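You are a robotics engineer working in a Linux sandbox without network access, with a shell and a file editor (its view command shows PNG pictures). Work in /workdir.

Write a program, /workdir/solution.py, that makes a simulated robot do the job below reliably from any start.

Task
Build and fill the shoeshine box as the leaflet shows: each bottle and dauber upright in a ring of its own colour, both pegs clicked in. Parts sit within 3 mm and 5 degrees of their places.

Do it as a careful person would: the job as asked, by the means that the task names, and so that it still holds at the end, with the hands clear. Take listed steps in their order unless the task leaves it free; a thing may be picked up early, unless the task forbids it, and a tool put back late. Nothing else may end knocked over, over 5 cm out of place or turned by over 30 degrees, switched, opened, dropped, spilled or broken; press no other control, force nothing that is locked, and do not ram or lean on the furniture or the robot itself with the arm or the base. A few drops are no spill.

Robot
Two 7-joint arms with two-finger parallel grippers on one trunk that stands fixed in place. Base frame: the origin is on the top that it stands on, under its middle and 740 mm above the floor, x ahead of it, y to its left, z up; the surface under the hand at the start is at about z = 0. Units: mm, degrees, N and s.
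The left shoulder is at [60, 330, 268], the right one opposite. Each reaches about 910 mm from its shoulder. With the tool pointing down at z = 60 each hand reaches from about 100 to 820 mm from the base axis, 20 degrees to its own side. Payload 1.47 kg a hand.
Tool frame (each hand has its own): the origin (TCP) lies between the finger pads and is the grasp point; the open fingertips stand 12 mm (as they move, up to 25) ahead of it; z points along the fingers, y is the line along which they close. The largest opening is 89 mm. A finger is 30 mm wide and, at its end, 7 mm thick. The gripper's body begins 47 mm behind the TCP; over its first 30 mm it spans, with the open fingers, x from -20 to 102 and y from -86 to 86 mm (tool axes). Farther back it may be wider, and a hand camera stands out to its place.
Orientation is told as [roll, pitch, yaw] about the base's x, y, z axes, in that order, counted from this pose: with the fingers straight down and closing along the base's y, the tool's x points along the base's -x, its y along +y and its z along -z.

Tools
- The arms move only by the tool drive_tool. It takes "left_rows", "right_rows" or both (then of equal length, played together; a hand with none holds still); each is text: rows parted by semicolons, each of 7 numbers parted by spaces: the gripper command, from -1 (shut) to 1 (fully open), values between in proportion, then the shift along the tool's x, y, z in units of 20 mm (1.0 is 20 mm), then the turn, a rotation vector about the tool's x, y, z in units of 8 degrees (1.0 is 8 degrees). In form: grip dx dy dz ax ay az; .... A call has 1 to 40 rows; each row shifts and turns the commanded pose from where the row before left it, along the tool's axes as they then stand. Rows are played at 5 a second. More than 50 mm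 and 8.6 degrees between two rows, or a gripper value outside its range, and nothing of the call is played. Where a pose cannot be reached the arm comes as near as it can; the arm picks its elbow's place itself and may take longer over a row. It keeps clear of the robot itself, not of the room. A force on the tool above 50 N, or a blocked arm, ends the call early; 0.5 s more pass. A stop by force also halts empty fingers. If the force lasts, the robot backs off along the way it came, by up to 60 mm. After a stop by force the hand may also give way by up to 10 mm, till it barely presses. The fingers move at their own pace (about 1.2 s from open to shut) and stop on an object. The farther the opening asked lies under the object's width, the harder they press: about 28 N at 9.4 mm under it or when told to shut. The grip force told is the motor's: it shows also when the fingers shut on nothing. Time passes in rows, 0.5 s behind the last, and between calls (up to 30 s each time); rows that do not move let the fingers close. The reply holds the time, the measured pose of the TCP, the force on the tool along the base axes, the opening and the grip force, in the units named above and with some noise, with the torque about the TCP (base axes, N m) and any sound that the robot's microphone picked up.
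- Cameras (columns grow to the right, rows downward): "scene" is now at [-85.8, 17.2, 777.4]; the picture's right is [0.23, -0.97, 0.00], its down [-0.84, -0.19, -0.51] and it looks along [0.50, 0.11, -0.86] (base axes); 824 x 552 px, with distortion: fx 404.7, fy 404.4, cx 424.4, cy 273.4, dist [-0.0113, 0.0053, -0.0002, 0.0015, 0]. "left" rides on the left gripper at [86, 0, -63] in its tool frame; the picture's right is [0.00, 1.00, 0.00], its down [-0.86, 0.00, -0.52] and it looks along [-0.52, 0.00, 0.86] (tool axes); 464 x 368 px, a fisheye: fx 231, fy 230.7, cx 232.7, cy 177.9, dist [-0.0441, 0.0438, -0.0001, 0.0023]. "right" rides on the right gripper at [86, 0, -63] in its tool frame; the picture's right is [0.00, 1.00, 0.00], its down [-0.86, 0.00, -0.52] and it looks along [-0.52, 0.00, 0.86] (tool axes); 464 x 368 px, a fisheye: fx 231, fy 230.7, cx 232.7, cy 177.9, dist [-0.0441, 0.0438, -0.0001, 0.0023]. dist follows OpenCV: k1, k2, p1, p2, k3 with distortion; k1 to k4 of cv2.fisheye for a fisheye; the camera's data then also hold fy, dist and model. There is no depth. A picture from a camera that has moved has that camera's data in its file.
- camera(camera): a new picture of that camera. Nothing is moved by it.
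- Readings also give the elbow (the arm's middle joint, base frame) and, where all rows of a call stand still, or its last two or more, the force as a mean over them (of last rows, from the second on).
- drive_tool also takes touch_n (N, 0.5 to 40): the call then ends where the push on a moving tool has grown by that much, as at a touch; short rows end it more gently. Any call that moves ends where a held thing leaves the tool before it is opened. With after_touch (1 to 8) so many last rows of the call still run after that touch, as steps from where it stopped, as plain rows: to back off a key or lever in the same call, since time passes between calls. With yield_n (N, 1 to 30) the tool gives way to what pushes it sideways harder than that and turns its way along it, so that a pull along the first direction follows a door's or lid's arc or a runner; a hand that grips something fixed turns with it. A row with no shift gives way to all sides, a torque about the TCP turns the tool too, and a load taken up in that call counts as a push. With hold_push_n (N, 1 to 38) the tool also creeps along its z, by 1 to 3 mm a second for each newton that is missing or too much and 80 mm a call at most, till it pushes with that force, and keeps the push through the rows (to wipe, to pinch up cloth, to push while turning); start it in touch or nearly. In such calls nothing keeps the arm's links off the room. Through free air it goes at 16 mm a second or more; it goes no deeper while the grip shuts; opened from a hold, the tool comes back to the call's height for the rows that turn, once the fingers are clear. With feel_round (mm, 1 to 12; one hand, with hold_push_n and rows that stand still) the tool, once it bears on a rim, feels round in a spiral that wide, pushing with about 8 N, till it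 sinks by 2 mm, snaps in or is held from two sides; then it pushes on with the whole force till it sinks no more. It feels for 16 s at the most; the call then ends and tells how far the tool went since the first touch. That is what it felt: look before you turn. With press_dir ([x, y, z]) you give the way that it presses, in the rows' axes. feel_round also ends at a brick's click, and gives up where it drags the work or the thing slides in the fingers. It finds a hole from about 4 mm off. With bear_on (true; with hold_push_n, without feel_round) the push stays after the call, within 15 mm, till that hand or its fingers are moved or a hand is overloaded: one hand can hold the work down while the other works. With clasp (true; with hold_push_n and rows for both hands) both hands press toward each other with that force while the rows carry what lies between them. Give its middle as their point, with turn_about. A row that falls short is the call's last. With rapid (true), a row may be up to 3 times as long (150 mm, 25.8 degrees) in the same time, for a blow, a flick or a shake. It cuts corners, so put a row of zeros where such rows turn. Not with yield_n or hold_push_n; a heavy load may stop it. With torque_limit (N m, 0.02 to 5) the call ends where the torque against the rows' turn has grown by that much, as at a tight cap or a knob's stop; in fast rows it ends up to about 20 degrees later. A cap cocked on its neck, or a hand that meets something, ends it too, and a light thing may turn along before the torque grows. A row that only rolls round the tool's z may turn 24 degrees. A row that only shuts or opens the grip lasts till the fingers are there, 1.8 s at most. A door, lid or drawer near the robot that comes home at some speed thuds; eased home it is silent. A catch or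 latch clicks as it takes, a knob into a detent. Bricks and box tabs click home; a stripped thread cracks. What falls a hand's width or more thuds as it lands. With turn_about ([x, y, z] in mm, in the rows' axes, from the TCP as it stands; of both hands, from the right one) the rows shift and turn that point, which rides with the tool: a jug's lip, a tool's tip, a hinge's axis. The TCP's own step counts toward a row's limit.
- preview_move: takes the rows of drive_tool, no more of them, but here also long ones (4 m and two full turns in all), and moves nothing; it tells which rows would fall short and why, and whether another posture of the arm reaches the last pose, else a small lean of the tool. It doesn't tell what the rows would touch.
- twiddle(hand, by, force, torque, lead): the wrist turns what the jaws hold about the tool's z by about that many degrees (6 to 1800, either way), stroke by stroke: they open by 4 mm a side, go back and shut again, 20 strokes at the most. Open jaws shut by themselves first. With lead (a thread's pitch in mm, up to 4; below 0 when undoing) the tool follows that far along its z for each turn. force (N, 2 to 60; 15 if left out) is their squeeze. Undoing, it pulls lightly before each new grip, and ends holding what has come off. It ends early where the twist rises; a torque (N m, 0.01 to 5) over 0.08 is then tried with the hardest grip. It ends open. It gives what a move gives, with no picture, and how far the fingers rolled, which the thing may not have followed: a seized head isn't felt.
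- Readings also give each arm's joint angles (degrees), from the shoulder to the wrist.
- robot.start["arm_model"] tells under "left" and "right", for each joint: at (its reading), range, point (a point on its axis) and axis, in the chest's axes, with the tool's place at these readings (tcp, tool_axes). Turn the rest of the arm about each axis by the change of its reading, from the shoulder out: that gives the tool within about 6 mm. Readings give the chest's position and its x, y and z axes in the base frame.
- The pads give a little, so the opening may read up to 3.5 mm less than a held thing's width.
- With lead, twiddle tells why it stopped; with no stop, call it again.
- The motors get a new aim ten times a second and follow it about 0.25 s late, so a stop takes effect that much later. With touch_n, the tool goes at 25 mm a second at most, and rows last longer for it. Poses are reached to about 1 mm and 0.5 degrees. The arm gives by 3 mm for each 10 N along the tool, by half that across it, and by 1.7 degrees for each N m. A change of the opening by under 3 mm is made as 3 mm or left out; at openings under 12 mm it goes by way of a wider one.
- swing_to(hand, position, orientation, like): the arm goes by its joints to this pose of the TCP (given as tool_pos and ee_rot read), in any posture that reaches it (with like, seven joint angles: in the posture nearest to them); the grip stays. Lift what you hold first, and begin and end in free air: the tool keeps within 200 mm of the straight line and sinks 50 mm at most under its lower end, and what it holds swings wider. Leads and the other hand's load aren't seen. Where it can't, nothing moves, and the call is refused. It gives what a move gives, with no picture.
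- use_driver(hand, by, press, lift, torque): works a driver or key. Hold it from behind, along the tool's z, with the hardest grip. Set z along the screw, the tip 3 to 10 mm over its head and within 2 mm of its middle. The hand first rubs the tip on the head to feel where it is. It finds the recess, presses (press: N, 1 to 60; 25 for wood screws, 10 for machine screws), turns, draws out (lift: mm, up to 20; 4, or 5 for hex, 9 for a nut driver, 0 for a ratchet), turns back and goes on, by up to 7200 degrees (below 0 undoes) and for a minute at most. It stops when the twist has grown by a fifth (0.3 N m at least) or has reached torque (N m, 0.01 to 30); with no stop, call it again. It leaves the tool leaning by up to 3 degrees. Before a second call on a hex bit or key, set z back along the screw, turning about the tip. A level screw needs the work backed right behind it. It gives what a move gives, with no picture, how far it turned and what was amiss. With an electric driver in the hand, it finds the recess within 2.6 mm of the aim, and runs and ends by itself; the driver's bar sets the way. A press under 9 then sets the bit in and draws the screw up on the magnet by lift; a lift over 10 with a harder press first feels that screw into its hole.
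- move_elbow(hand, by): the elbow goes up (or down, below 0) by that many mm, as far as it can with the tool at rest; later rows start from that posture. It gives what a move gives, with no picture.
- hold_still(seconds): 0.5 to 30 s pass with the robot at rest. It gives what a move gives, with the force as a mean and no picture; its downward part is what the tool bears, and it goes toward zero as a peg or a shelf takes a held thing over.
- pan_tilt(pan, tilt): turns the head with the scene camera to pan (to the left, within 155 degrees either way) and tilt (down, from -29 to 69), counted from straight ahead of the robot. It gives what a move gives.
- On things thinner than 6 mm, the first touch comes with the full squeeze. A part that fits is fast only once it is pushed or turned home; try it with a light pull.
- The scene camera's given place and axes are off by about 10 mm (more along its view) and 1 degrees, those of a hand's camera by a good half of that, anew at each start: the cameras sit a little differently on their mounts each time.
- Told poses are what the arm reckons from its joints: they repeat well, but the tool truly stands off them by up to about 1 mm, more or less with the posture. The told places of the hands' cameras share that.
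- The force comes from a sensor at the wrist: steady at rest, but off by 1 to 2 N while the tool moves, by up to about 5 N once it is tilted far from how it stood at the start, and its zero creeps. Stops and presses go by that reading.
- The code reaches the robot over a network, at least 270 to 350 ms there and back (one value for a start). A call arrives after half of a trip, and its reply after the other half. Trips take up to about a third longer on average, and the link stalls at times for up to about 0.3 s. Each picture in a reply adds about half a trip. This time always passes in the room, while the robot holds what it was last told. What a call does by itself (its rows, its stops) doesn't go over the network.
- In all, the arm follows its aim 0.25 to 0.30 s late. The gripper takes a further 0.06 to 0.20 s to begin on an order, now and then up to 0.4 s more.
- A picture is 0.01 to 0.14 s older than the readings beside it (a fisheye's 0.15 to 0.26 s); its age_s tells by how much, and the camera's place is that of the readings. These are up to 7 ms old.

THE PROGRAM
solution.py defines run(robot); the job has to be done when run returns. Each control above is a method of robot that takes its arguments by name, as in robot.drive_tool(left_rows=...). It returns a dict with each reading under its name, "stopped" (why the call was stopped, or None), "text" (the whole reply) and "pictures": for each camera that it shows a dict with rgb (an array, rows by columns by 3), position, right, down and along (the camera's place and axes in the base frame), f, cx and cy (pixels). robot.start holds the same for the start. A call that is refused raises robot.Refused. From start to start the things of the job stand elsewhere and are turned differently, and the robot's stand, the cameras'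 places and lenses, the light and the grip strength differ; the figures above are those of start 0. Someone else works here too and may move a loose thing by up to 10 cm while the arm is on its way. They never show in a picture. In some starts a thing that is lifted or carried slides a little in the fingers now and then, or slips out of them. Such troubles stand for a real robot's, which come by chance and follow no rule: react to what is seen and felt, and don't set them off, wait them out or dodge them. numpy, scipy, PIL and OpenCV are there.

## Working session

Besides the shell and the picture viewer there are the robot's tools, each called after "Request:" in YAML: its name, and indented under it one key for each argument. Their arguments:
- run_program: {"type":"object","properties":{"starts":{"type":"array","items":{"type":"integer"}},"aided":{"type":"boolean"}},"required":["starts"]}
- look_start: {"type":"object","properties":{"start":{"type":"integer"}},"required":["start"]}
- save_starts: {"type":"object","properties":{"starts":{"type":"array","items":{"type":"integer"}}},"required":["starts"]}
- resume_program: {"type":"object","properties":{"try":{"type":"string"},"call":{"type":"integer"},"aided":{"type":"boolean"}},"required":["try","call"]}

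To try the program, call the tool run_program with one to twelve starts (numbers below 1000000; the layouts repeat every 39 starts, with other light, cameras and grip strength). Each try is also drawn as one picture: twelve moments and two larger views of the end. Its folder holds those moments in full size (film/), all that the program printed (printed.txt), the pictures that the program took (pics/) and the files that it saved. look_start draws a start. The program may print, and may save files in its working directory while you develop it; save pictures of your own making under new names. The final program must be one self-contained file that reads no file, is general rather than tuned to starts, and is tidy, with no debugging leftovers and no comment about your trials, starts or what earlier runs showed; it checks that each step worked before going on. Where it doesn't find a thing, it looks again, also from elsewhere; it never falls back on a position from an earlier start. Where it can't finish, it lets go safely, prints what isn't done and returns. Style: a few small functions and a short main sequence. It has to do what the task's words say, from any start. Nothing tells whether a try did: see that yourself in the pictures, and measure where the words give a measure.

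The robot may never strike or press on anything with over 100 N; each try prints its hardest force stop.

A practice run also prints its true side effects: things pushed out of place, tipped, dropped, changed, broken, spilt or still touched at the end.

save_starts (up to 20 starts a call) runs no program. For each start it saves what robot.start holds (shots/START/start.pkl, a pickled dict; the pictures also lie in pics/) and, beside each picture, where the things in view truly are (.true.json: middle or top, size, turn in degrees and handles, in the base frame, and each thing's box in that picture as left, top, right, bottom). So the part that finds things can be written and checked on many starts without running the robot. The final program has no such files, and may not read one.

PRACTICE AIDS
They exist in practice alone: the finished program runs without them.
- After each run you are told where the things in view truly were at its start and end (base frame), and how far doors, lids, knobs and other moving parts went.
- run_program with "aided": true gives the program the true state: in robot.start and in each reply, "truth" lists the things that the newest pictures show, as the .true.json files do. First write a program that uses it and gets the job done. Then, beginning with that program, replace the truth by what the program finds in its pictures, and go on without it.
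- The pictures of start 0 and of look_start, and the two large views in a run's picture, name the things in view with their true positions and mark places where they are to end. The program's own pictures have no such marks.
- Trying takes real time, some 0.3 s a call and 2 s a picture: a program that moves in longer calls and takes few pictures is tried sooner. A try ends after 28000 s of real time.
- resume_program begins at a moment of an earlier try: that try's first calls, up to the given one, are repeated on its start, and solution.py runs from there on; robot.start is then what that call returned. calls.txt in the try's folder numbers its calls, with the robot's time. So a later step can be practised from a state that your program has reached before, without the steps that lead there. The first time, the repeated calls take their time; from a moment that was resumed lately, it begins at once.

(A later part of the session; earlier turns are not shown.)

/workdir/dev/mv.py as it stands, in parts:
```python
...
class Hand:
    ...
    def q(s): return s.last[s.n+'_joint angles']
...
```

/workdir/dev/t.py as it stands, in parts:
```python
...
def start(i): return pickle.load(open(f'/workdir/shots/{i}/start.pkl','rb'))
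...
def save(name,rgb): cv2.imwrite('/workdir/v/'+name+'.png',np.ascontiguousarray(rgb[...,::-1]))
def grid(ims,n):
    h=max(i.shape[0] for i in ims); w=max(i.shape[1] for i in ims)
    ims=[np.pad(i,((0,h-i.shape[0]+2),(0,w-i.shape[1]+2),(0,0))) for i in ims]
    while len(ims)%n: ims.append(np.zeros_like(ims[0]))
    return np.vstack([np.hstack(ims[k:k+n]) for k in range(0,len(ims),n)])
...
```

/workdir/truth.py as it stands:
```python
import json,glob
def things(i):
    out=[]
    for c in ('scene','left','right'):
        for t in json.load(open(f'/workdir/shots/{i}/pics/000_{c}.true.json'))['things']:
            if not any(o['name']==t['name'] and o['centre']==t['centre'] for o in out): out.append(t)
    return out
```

View /workdir/runs/009_start27/pics/000_scene.png

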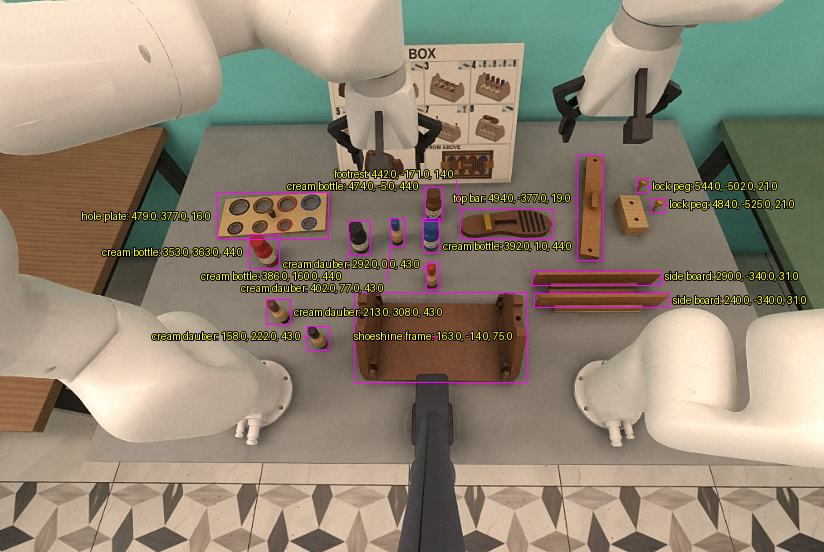

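```bash
cd /workdir && cat runs/006_start19/solution.py | head -40; grep -n "" runs/006_start19/printed.txt | cut -c1-150 | head -70; python3 - <<'E'
import sys; sys.path.insert(0,'/workdir/dev')
from t import *
ims=[cv2.resize(cv2.imread(f)[...,::-1],None,fx=2,fy=2,interpolation=cv2.INTER_CUBIC) for f in ['/workdir/runs/008_start24/pics/%s.png'%n for n in ('013_right','133_left','067_left','071_left')]]
save('b',grid([im[::-1,::-1] for im in ims],2))
E
```

```text
exec(open('/workdir/dev/base.py').read()); exec(open('/workdir/dev/mv.py').read())
def pose(az,r,z,psi,tilt,side=330):
    p=np.array([60+r*np.cos(np.radians(az)),side+r*np.sin(np.radians(az)),z])
    R=Rot.from_euler('z',az,degrees=True).as_matrix()@Rot.from_euler('y',tilt,degrees=True).as_matrix()@ori(0,0,180+psi)
    return p,R
def run(robot):
    L=Hand(robot,'left'); R=Hand(robot,'right')
    p,Q=pose(20,260,250,0,0)
    r=robot.swing_to(hand='left',position=list(p),orientation=list(rpy(Q)),like=[-20,-30,0,30,0,60,0]); print(r['text']); L.last=r
    first=True
    for psi in (0,90,160):
      for tilt in (0,15,30,45):
        for rr in (200,160,130,110,90):
            p,Q=pose(20,rr,72,psi,tilt)
            rows=L.rows(p,Q,step=30)
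            q=robot.preview_move(left_rows='; '.join(' '.join('%.5f'%v for v in r) for r in rows))
            if first: print(q.keys()); first=False
            print(psi,tilt,rr,len(rows),q['text'][:330].replace('\n',' | '))
            if 'short' in q['text'] and rr>100 and psi: break
1:t: 4.7
2:left_tool_pos: [304.6, 418.7, 249.7]
3:left_ee_rot: [0.2, 0.0, -160.2]
4:left_wrist_force: [-0.1, 0.2, 0.3]
5:left_moment: [-0.02, -0.01, 0.02]
6:left_grip_width: 88.8
7:left_grip_force: 0.1
8:left_joint angles: [74.8, -94.8, -43.4, 142.3, -52.6, 120.4, 65.4]
9:left_elbow: [17.0, 623.9, 281.9]
10:right_tool_pos: [362.3, -531.3, 284.4]
11:right_ee_rot: [0.0, 0.0, 0.0]
12:right_wrist_force: [0.0, 0.0, 0.0]
13:right_moment: [0.0, 0.0, 0.0]
14:right_grip_width: 88.8
15:right_grip_force: 0.0
16:right_joint angles: [-55.7, -23.8, 18.6, 129.5, 7.7, 73.3, 139.2]
17:right_elbow: [33.0, -260.9, 556.1]
18:chest position: [-0.0, 0.1, 267.9]
19:chest axes: [[1.0, 0.0, 0.0], [0.0, 1.0, 0.0], [0.0, 0.0, 1.0]]
20:head pan, tilt: [-17.9, 60.0]
21:dict_keys(['stopped', 'text', 'every row is in reach', 'pictures'])
22:0 0 200 7 every row is in reach
23:0 0 160 7 every row is in reach
24:0 0 130 8 left hand would fall short: row 8 (row 8: joint 2, 4 at its end (1 is at the shoulder); short by 26.0 mm and 0.0 degrees; another posture
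25:0 0 110 8 left hand would fall short: row 7, 8 (row 7: joint 2, 4 at its end (1 is at the shoulder); short by 12.0 mm and 0.0 degrees; no clear pos
26:0 0 90 9 left hand would fall short: row 8, 9 (row 8: joint 2, 4 at its end (1 is at the shoulder); short by 29.0 mm and 0.0 degrees; no clear post
27:0 15 200 7 every row is in reach
28:0 15 160 7 every row is in reach
29:0 15 130 8 every row is in reach
30:0 15 110 8 every row is in reach
31:0 15 90 9 left hand would fall short: row 9 (row 9: the arm would meet the robot's body; short by 14.0 mm and 1.0 degrees; no clear posture reaches
32:0 30 200 7 every row is in reach
33:0 30 160 7 every row is in reach
34:0 30 130 8 every row is in reach
35:0 30 110 8 every row is in reach
36:0 30 90 9 every row is in reach
37:0 45 200 7 every row is in reach
38:0 45 160 7 every row is in reach
39:0 45 130 8 every row is in reach
40:0 45 110 8 every row is in reach
41:0 45 90 9 every row is in reach
42:90 0 200 12 every row is in reach
43:90 0 160 12 every row is in reach
44:90 0 130 12 left hand would fall short: row 10, 11, 12 (row 10: the arm would meet the robot's body; short by 4.0 mm and 1.0 degrees; no clear post
45:90 15 200 12 every row is in reach
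46:90 15 160 12 every row is in reach
47:90 15 130 12 left hand would fall short: row 12 (row 12: the arm would meet the robot's body; short by 18.0 mm and 8.0 degrees; no clear posture re
48:90 30 200 12 every row is in reach
49:90 30 160 12 every row is in reach
50:90 30 130 12 left hand would fall short: row 12 (row 12: the arm would meet the robot's body; short by 6.0 mm and 2.0 degrees; no clear posture rea
51:90 45 200 13 every row is in reach
52:90 45 160 13 every row is in reach
53:90 45 130 13 every row is in reach
54:90 45 110 13 left hand would fall short: row 13 (row 13: the arm would meet the robot's body; short by 18.0 mm and 8.0 degrees; no clear posture re
55:160 0 200 21 every row is in reach
56:160 0 160 21 left hand would fall short: row 20, 21 (row 20: joint 4, 7 at its end (1 is at the shoulder); short by 10.0 mm and 8.0 degrees; no cle
57:160 15 200 21 every row is in reach
58:160 15 160 21 every row is in reach
59:160 15 130 21 left hand would fall short: row 21 (row 21: the arm would meet the robot's body; short by 9.0 mm and 7.0 degrees; no clear posture re
60:160 30 200 21 every row is in reach
61:160 30 160 21 every row is in reach
62:160 30 130 21 every row is in reach
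63:160 30 110 21 every row is in reach
64:160 30 90 21 left hand would fall short: row 18, 19, 20, 21 (row 18: the arm would meet the robot's body; short by 7.0 mm and 5.0 degrees; no clear
65:160 45 200 21 every row is in reach
66:160 45 160 21 every row is in reach
67:160 45 130 21 every row is in reach
68:160 45 110 21 every row is in reach
69:160 45 90 21 left hand would fall short: row 19, 20, 21 (row 19: the arm would meet the robot's body; short by 4.0 mm and 3.0 degrees; no clear pos
```

View /workdir/v/b.png

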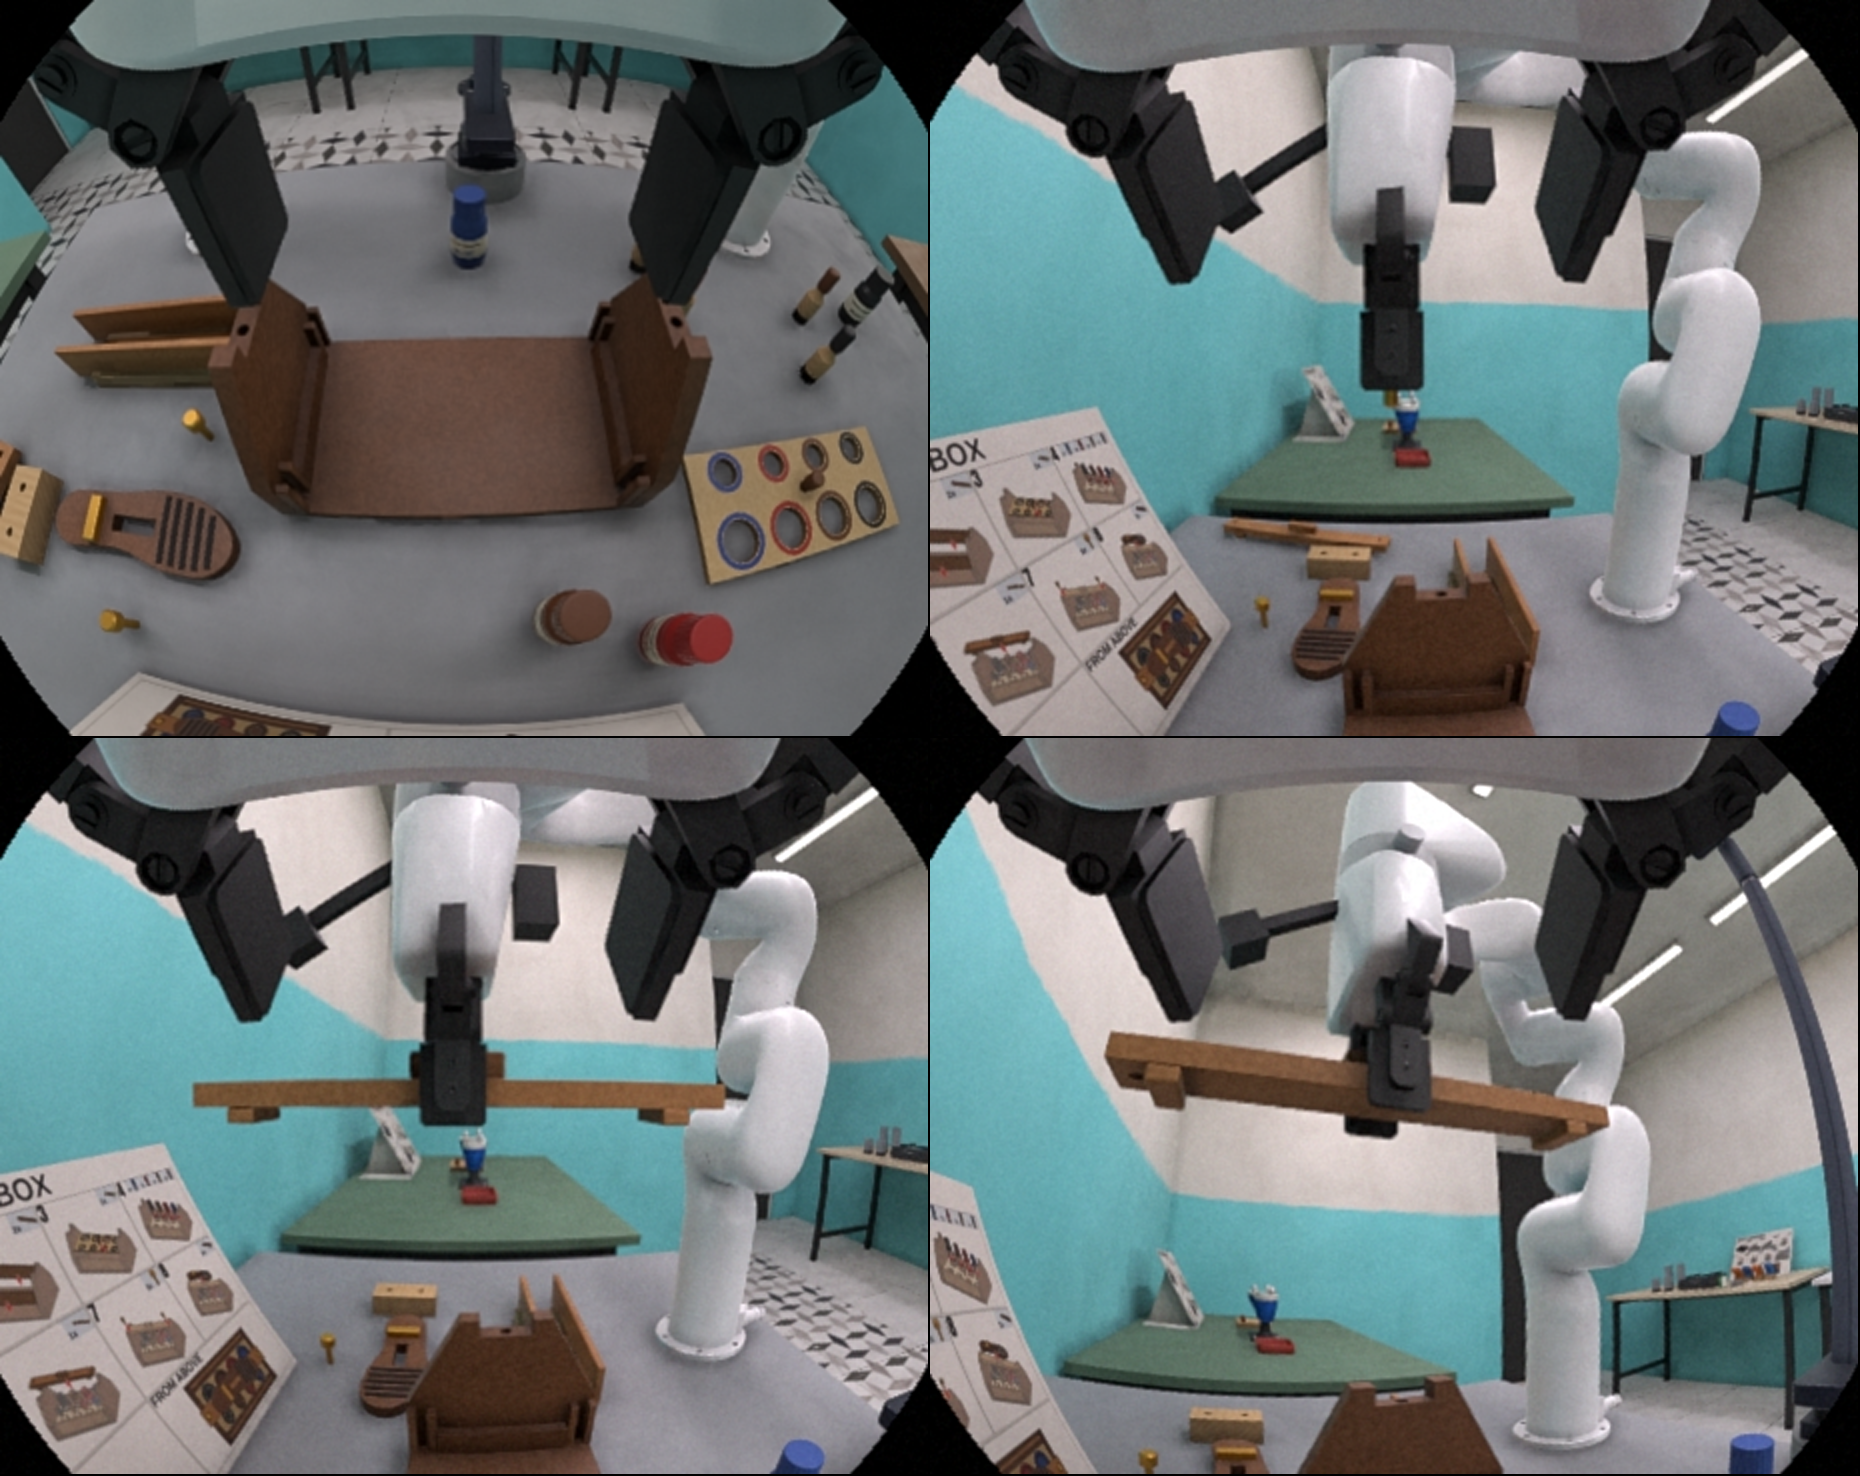

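```bash
mkdir -p /workdir/src && cd /workdir && cat > src/a_geo.py <<'E'
"""Build and fill the shoeshine box with two arms. Lengths are in mm, angles in degrees."""
from itertools import product

import cv2
import numpy as np
from numpy.linalg import inv, norm
from scipy import ndimage
from scipy.spatial import ConvexHull
from scipy.spatial.transform import Rotation


# ---------------------------------------------------------------- geometry

def pose(x=0, y=0, z=0, yaw=0, pitch=0, roll=0):
    T = np.eye(4)
    T[:3, :3] = Rotation.from_euler('xyz', [roll, pitch, yaw], degrees=True).as_matrix()
    T[:3, 3] = x, y, z
    return T


def screw(step):
    """The pose that shifts by step[:3] and turns by the rotation vector step[3:]."""
    T = pose(*step[:3])
    T[:3, :3] = Rotation.from_rotvec(step[3:], degrees=True).as_matrix()
    return T


def between(A, B):
    """The step, in A's axes, that leads from pose A to pose B."""
    T = inv(A) @ B
    return np.r_[T[:3, 3], Rotation.from_matrix(T[:3, :3]).as_rotvec(degrees=True)]


def placed(T, points):
    return np.asarray(points) @ T[:3, :3].T + T[:3, 3]


def yaw_of(T):
    return np.degrees(np.arctan2(T[1, 0], T[0, 0]))


def wrapped(angle):
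    return (angle + 180) % 360 - 180


def downward(x, y, z, yaw=0, lean=0):
    """A tool pose with the fingers down, the camera towards yaw and the hand leaning that way."""
    return pose(x, y, z, yaw, lean, 180)
E
cat > dev/survey0.py <<'E'
exec(open('/workdir/src/a_geo.py').read())
import pickle
def chain(m,q):
    T=pose(z=268); P=[];A=[]
    for p,a,d in zip(np.array(m['point']),np.array(m['axis']),np.array(q)-m['at']):
        P.append(placed(T,p)); A.append(T[:3,:3]@a)
        T=T@pose(*p)@screw(np.r_[0,0,0,a*d])@pose(*-p)
    E=pose(*m['tcp']); E[:3,:3]=np.transpose(m['tool_axes'])
    return T@E,np.array(P),np.array(A)
def solve(m,s,T):
    az=np.degrees(np.arctan2(T[1,3]-330*s,T[0,3]-60)); q=np.array([-s*az,-10,0,120,0,70,s*wrapped(yaw_of(T)-az)]); free=[0,1,3,4,5,6]
    for _ in range(30):
        E,P,A=chain(m,q); e=np.r_[T[:3,3]-E[:3,3],E[:3,:3]@between(E,T)[3:]*3.5]
        if norm(e)<.1: return q
        J=np.c_[np.cross(A,E[:3,3]-P)*np.pi/180,3.5*A].T[:,free]
        d=np.linalg.solve(J.T@J+.03*np.eye(6),J.T@e); q[free]+=d*min(1,20/abs(d).max())
    return q
VIEWS=[(330,560,380,40,-15),(470,300,400,0,-20),(400,0,380,-10,-10),(200,30,380,-90,-10),(330,130,380,90,-10),(150,620,360,85,-10)]
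def run(robot):
    log=[]; last=[robot.start]
    def swing(h,s,v):
        x,y,z,a,l=v; T=downward(x,s*y,z,s*a,l); q=solve(robot.start['arm_model'][h],s,T)
        e=Rotation.from_matrix((T@pose(pitch=180))[:3,:3]).as_euler('xyz',degrees=True)
        try: last[0]=robot.swing_to(hand=h,position=T[:3,3].tolist(),orientation=e.tolist(),like=q.tolist())
        except robot.Refused as x: print('REFUSED',h,v,x); return
        if abs(q-last[0][h+'_joint angles']).max()>3 or last[0]['stopped']: print(h,v,q.round(),last[0][h+'_joint angles'],last[0]['stopped'])
    def look(c):
        r=robot.camera(camera=c); log.append((c,r['pictures'][c],{k:v for k,v in last[0].items() if k not in('pictures','arm_model','text')},r.get('truth')))
    swing('left',1,VIEWS[-1]); swing('right',-1,VIEWS[-1])
    last[0]=robot.pan_tilt(pan=0,tilt=62); look('scene')
    for h,s in(('left',1),('right',-1)):
        for v in VIEWS: swing(h,s,v); look(h)
    pickle.dump((robot.start['arm_model'],log),open('survey.pkl','wb'))
    print('t',last[0]['t'])
E
cp dev/survey0.py solution.py
```

```text
(no output)
```

Request:
run_program:
  starts: [0,27]
  aided: true

```text
start 0: the program ran to its end; ended at 50 s after 28 calls; force stops 0; side effects: none; picture: runs/010_start0/film.png
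truly, at the start (base frame, mm): shoeshine frame middle [387.0, 82.0, 75.0], turned -164.0 degrees; side board middle [240.0, -240.0, 31.0], turned -90.0 degrees; side board middle [290.0, -240.0, 31.0], turned -90.0 degrees; cream bottle middle [145.0, 219.0, 44.0], turned -123.0 degrees; cream dauber middle [81.0, 419.0, 43.0], turned -116.0 degrees; cream bottle middle [262.0, 592.0, 44.0], turned -174.0 degrees; cream dauber middle [210.0, 396.0, 43.0], turned -168.0 degrees; cream bottle middle [261.0, 484.0, 44.0], turned -58.0 degrees; cream dauber middle [319.0, 260.0, 43.0], turned 26.0 degrees; cream bottle middle [233.0, 239.0, 44.0], turned 123.0 degrees; cream dauber middle [143.0, 45.0, 43.0], turned 85.0 degrees; hole plate middle [469.0, 362.0, 16.0], turned -93.0 degrees; top bar middle [344.0, -236.0, 19.0], turned -94.0 degrees; footrest middle [463.0, -163.0, 14.0], turned -80.0 degrees; lock peg middle [692.0, -164.0, 21.0], turned 108.0 degrees; lock peg middle [606.0, -193.0, 21.0], turned 79.0 degrees
truly, at the end (base frame, mm): shoeshine frame middle [387.0, 82.0, 75.0], turned -164.0 degrees; side board middle [240.0, -240.0, 31.0], turned -90.0 degrees; side board middle [290.0, -240.0, 31.0], turned -90.0 degrees; cream bottle middle [145.0, 219.0, 44.0], turned -123.0 degrees; cream dauber middle [81.0, 419.0, 43.0], turned -116.0 degrees; cream bottle middle [262.0, 592.0, 44.0], turned -174.0 degrees; cream dauber middle [210.0, 396.0, 43.0], turned -168.0 degrees; cream bottle middle [261.0, 484.0, 44.0], turned -58.0 degrees; cream dauber middle [319.0, 260.0, 43.0], turned 26.0 degrees; cream bottle middle [233.0, 239.0, 44.0], turned 123.0 degrees; cream dauber middle [143.0, 45.0, 43.0], turned 85.0 degrees; hole plate middle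 [469.0, 362.0, 16.0], turned -93.0 degrees; top bar middle [344.0, -236.0, 19.0], turned -94.0 degrees; footrest middle [463.0, -163.0, 14.0], turned -80.0 degrees; lock peg middle [692.0, -164.0, 21.0], turned 108.0 degrees; lock peg middle [606.0, -193.0, 21.0], turned 79.0 degrees
left (330, 130, 380, 90, -10) [ 42. -21.   0. 112.  -7.  96. 132.] [38.8, -21.2, 2.5, 112.1, -6.6, 95.3, 131.1] None
right (330, 130, 380, 90, -10) [ 42. -21.   0. 112.  -7.  96. 132.] [38.7, -21.1, 2.8, 112.1, -6.6, 95.5, 130.9] None
t 49.5

start 27: the program ran to its end; ended at 51 s after 28 calls; force stops 0; side effects: none; picture: runs/010_start27/film.png
truly, at the start (base frame, mm): shoeshine frame middle [163.0, -14.0, 75.0], turned -91.0 degrees; side board middle [240.0, -340.0, 31.0], turned -90.0 degrees; side board middle [290.0, -340.0, 31.0], turned -90.0 degrees; cream bottle middle [386.0, 160.0, 44.0], turned -147.0 degrees; cream dauber middle [158.0, 222.0, 43.0], turned 106.0 degrees; cream bottle middle [474.0, -5.0, 44.0], turned 173.0 degrees; cream dauber middle [213.0, 308.0, 43.0], turned -34.0 degrees; cream bottle middle [353.0, 363.0, 44.0], turned -54.0 degrees; cream dauber middle [292.0, 0.0, 43.0], turned -143.0 degrees; cream bottle middle [392.0, 1.0, 44.0], turned -155.0 degrees; cream dauber middle [402.0, 77.0, 43.0], turned -130.0 degrees; hole plate middle [479.0, 377.0, 16.0], turned -86.0 degrees; top bar middle [494.0, -377.0, 19.0], turned 167.0 degrees; footrest middle [442.0, -171.0, 14.0], turned -86.0 degrees; lock peg middle [544.0, -502.0, 21.0], turned -146.0 degrees; lock peg middle [484.0, -525.0, 21.0], turned -64.0 degrees
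truly, at the end (base frame, mm): shoeshine frame middle [163.0, -14.0, 75.0], turned -91.0 degrees; side board middle [240.0, -340.0, 31.0], turned -90.0 degrees; side board middle [290.0, -340.0, 31.0], turned -90.0 degrees; cream bottle middle [386.0, 160.0, 44.0], turned -147.0 degrees; cream dauber middle [158.0, 222.0, 43.0], turned 106.0 degrees; cream bottle middle [474.0, -5.0, 44.0], turned 173.0 degrees; cream dauber middle [213.0, 308.0, 43.0], turned -34.0 degrees; cream bottle middle [353.0, 363.0, 44.0], turned -54.0 degrees; cream dauber middle [292.0, 0.0, 43.0], turned -143.0 degrees; cream bottle middle [392.0, 1.0, 44.0], turned -155.0 degrees; cream dauber middle [402.0, 77.0, 43.0], turned -130.0 degrees; hole plate middle [479.0, 377.0, 16.0], turned -86.0 degrees; top bar middle [494.0, -377.0, 19.0], turned 167.0 degrees; footrest middle [442.0, -171.0, 14.0], turned -86.0 degrees; lock peg middle [544.0, -502.0, 21.0], turned -146.0 degrees; lock peg middle [484.0, -525.0, 21.0], turned -64.0 degrees
left (400, 0, 380, -10, -10) [ 47.  -7.   0. 102.  -6.  77.  38.] [43.8, -7.2, 2.9, 102.3, -5.8, 76.8, 37.7] None
left (330, 130, 380, 90, -10) [ 42. -21.   0. 112.  -7.  96. 132.] [38.8, -20.8, 2.7, 111.8, -6.7, 95.6, 131.2] None
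right (330, 130, 380, 90, -10) [ 42. -21.   0. 112.  -7.  96. 132.] [38.9, -21.3, 2.4, 112.3, -6.5, 95.3, 131.0] None
t 50.4
```

```bash
cd /workdir && python3 - <<'E'
import sys; sys.path.insert(0,'/workdir/dev')
from t import *
m,log=pickle.load(open('/workdir/runs/010_start0/survey.pkl','rb'))
save('b',grid([cv2.resize(log[0][1]['rgb'],(464,311))]+[l[1]['rgb'][::-1,::-1] for l in log[1:]],4))
E
```

```text
(no output)
```

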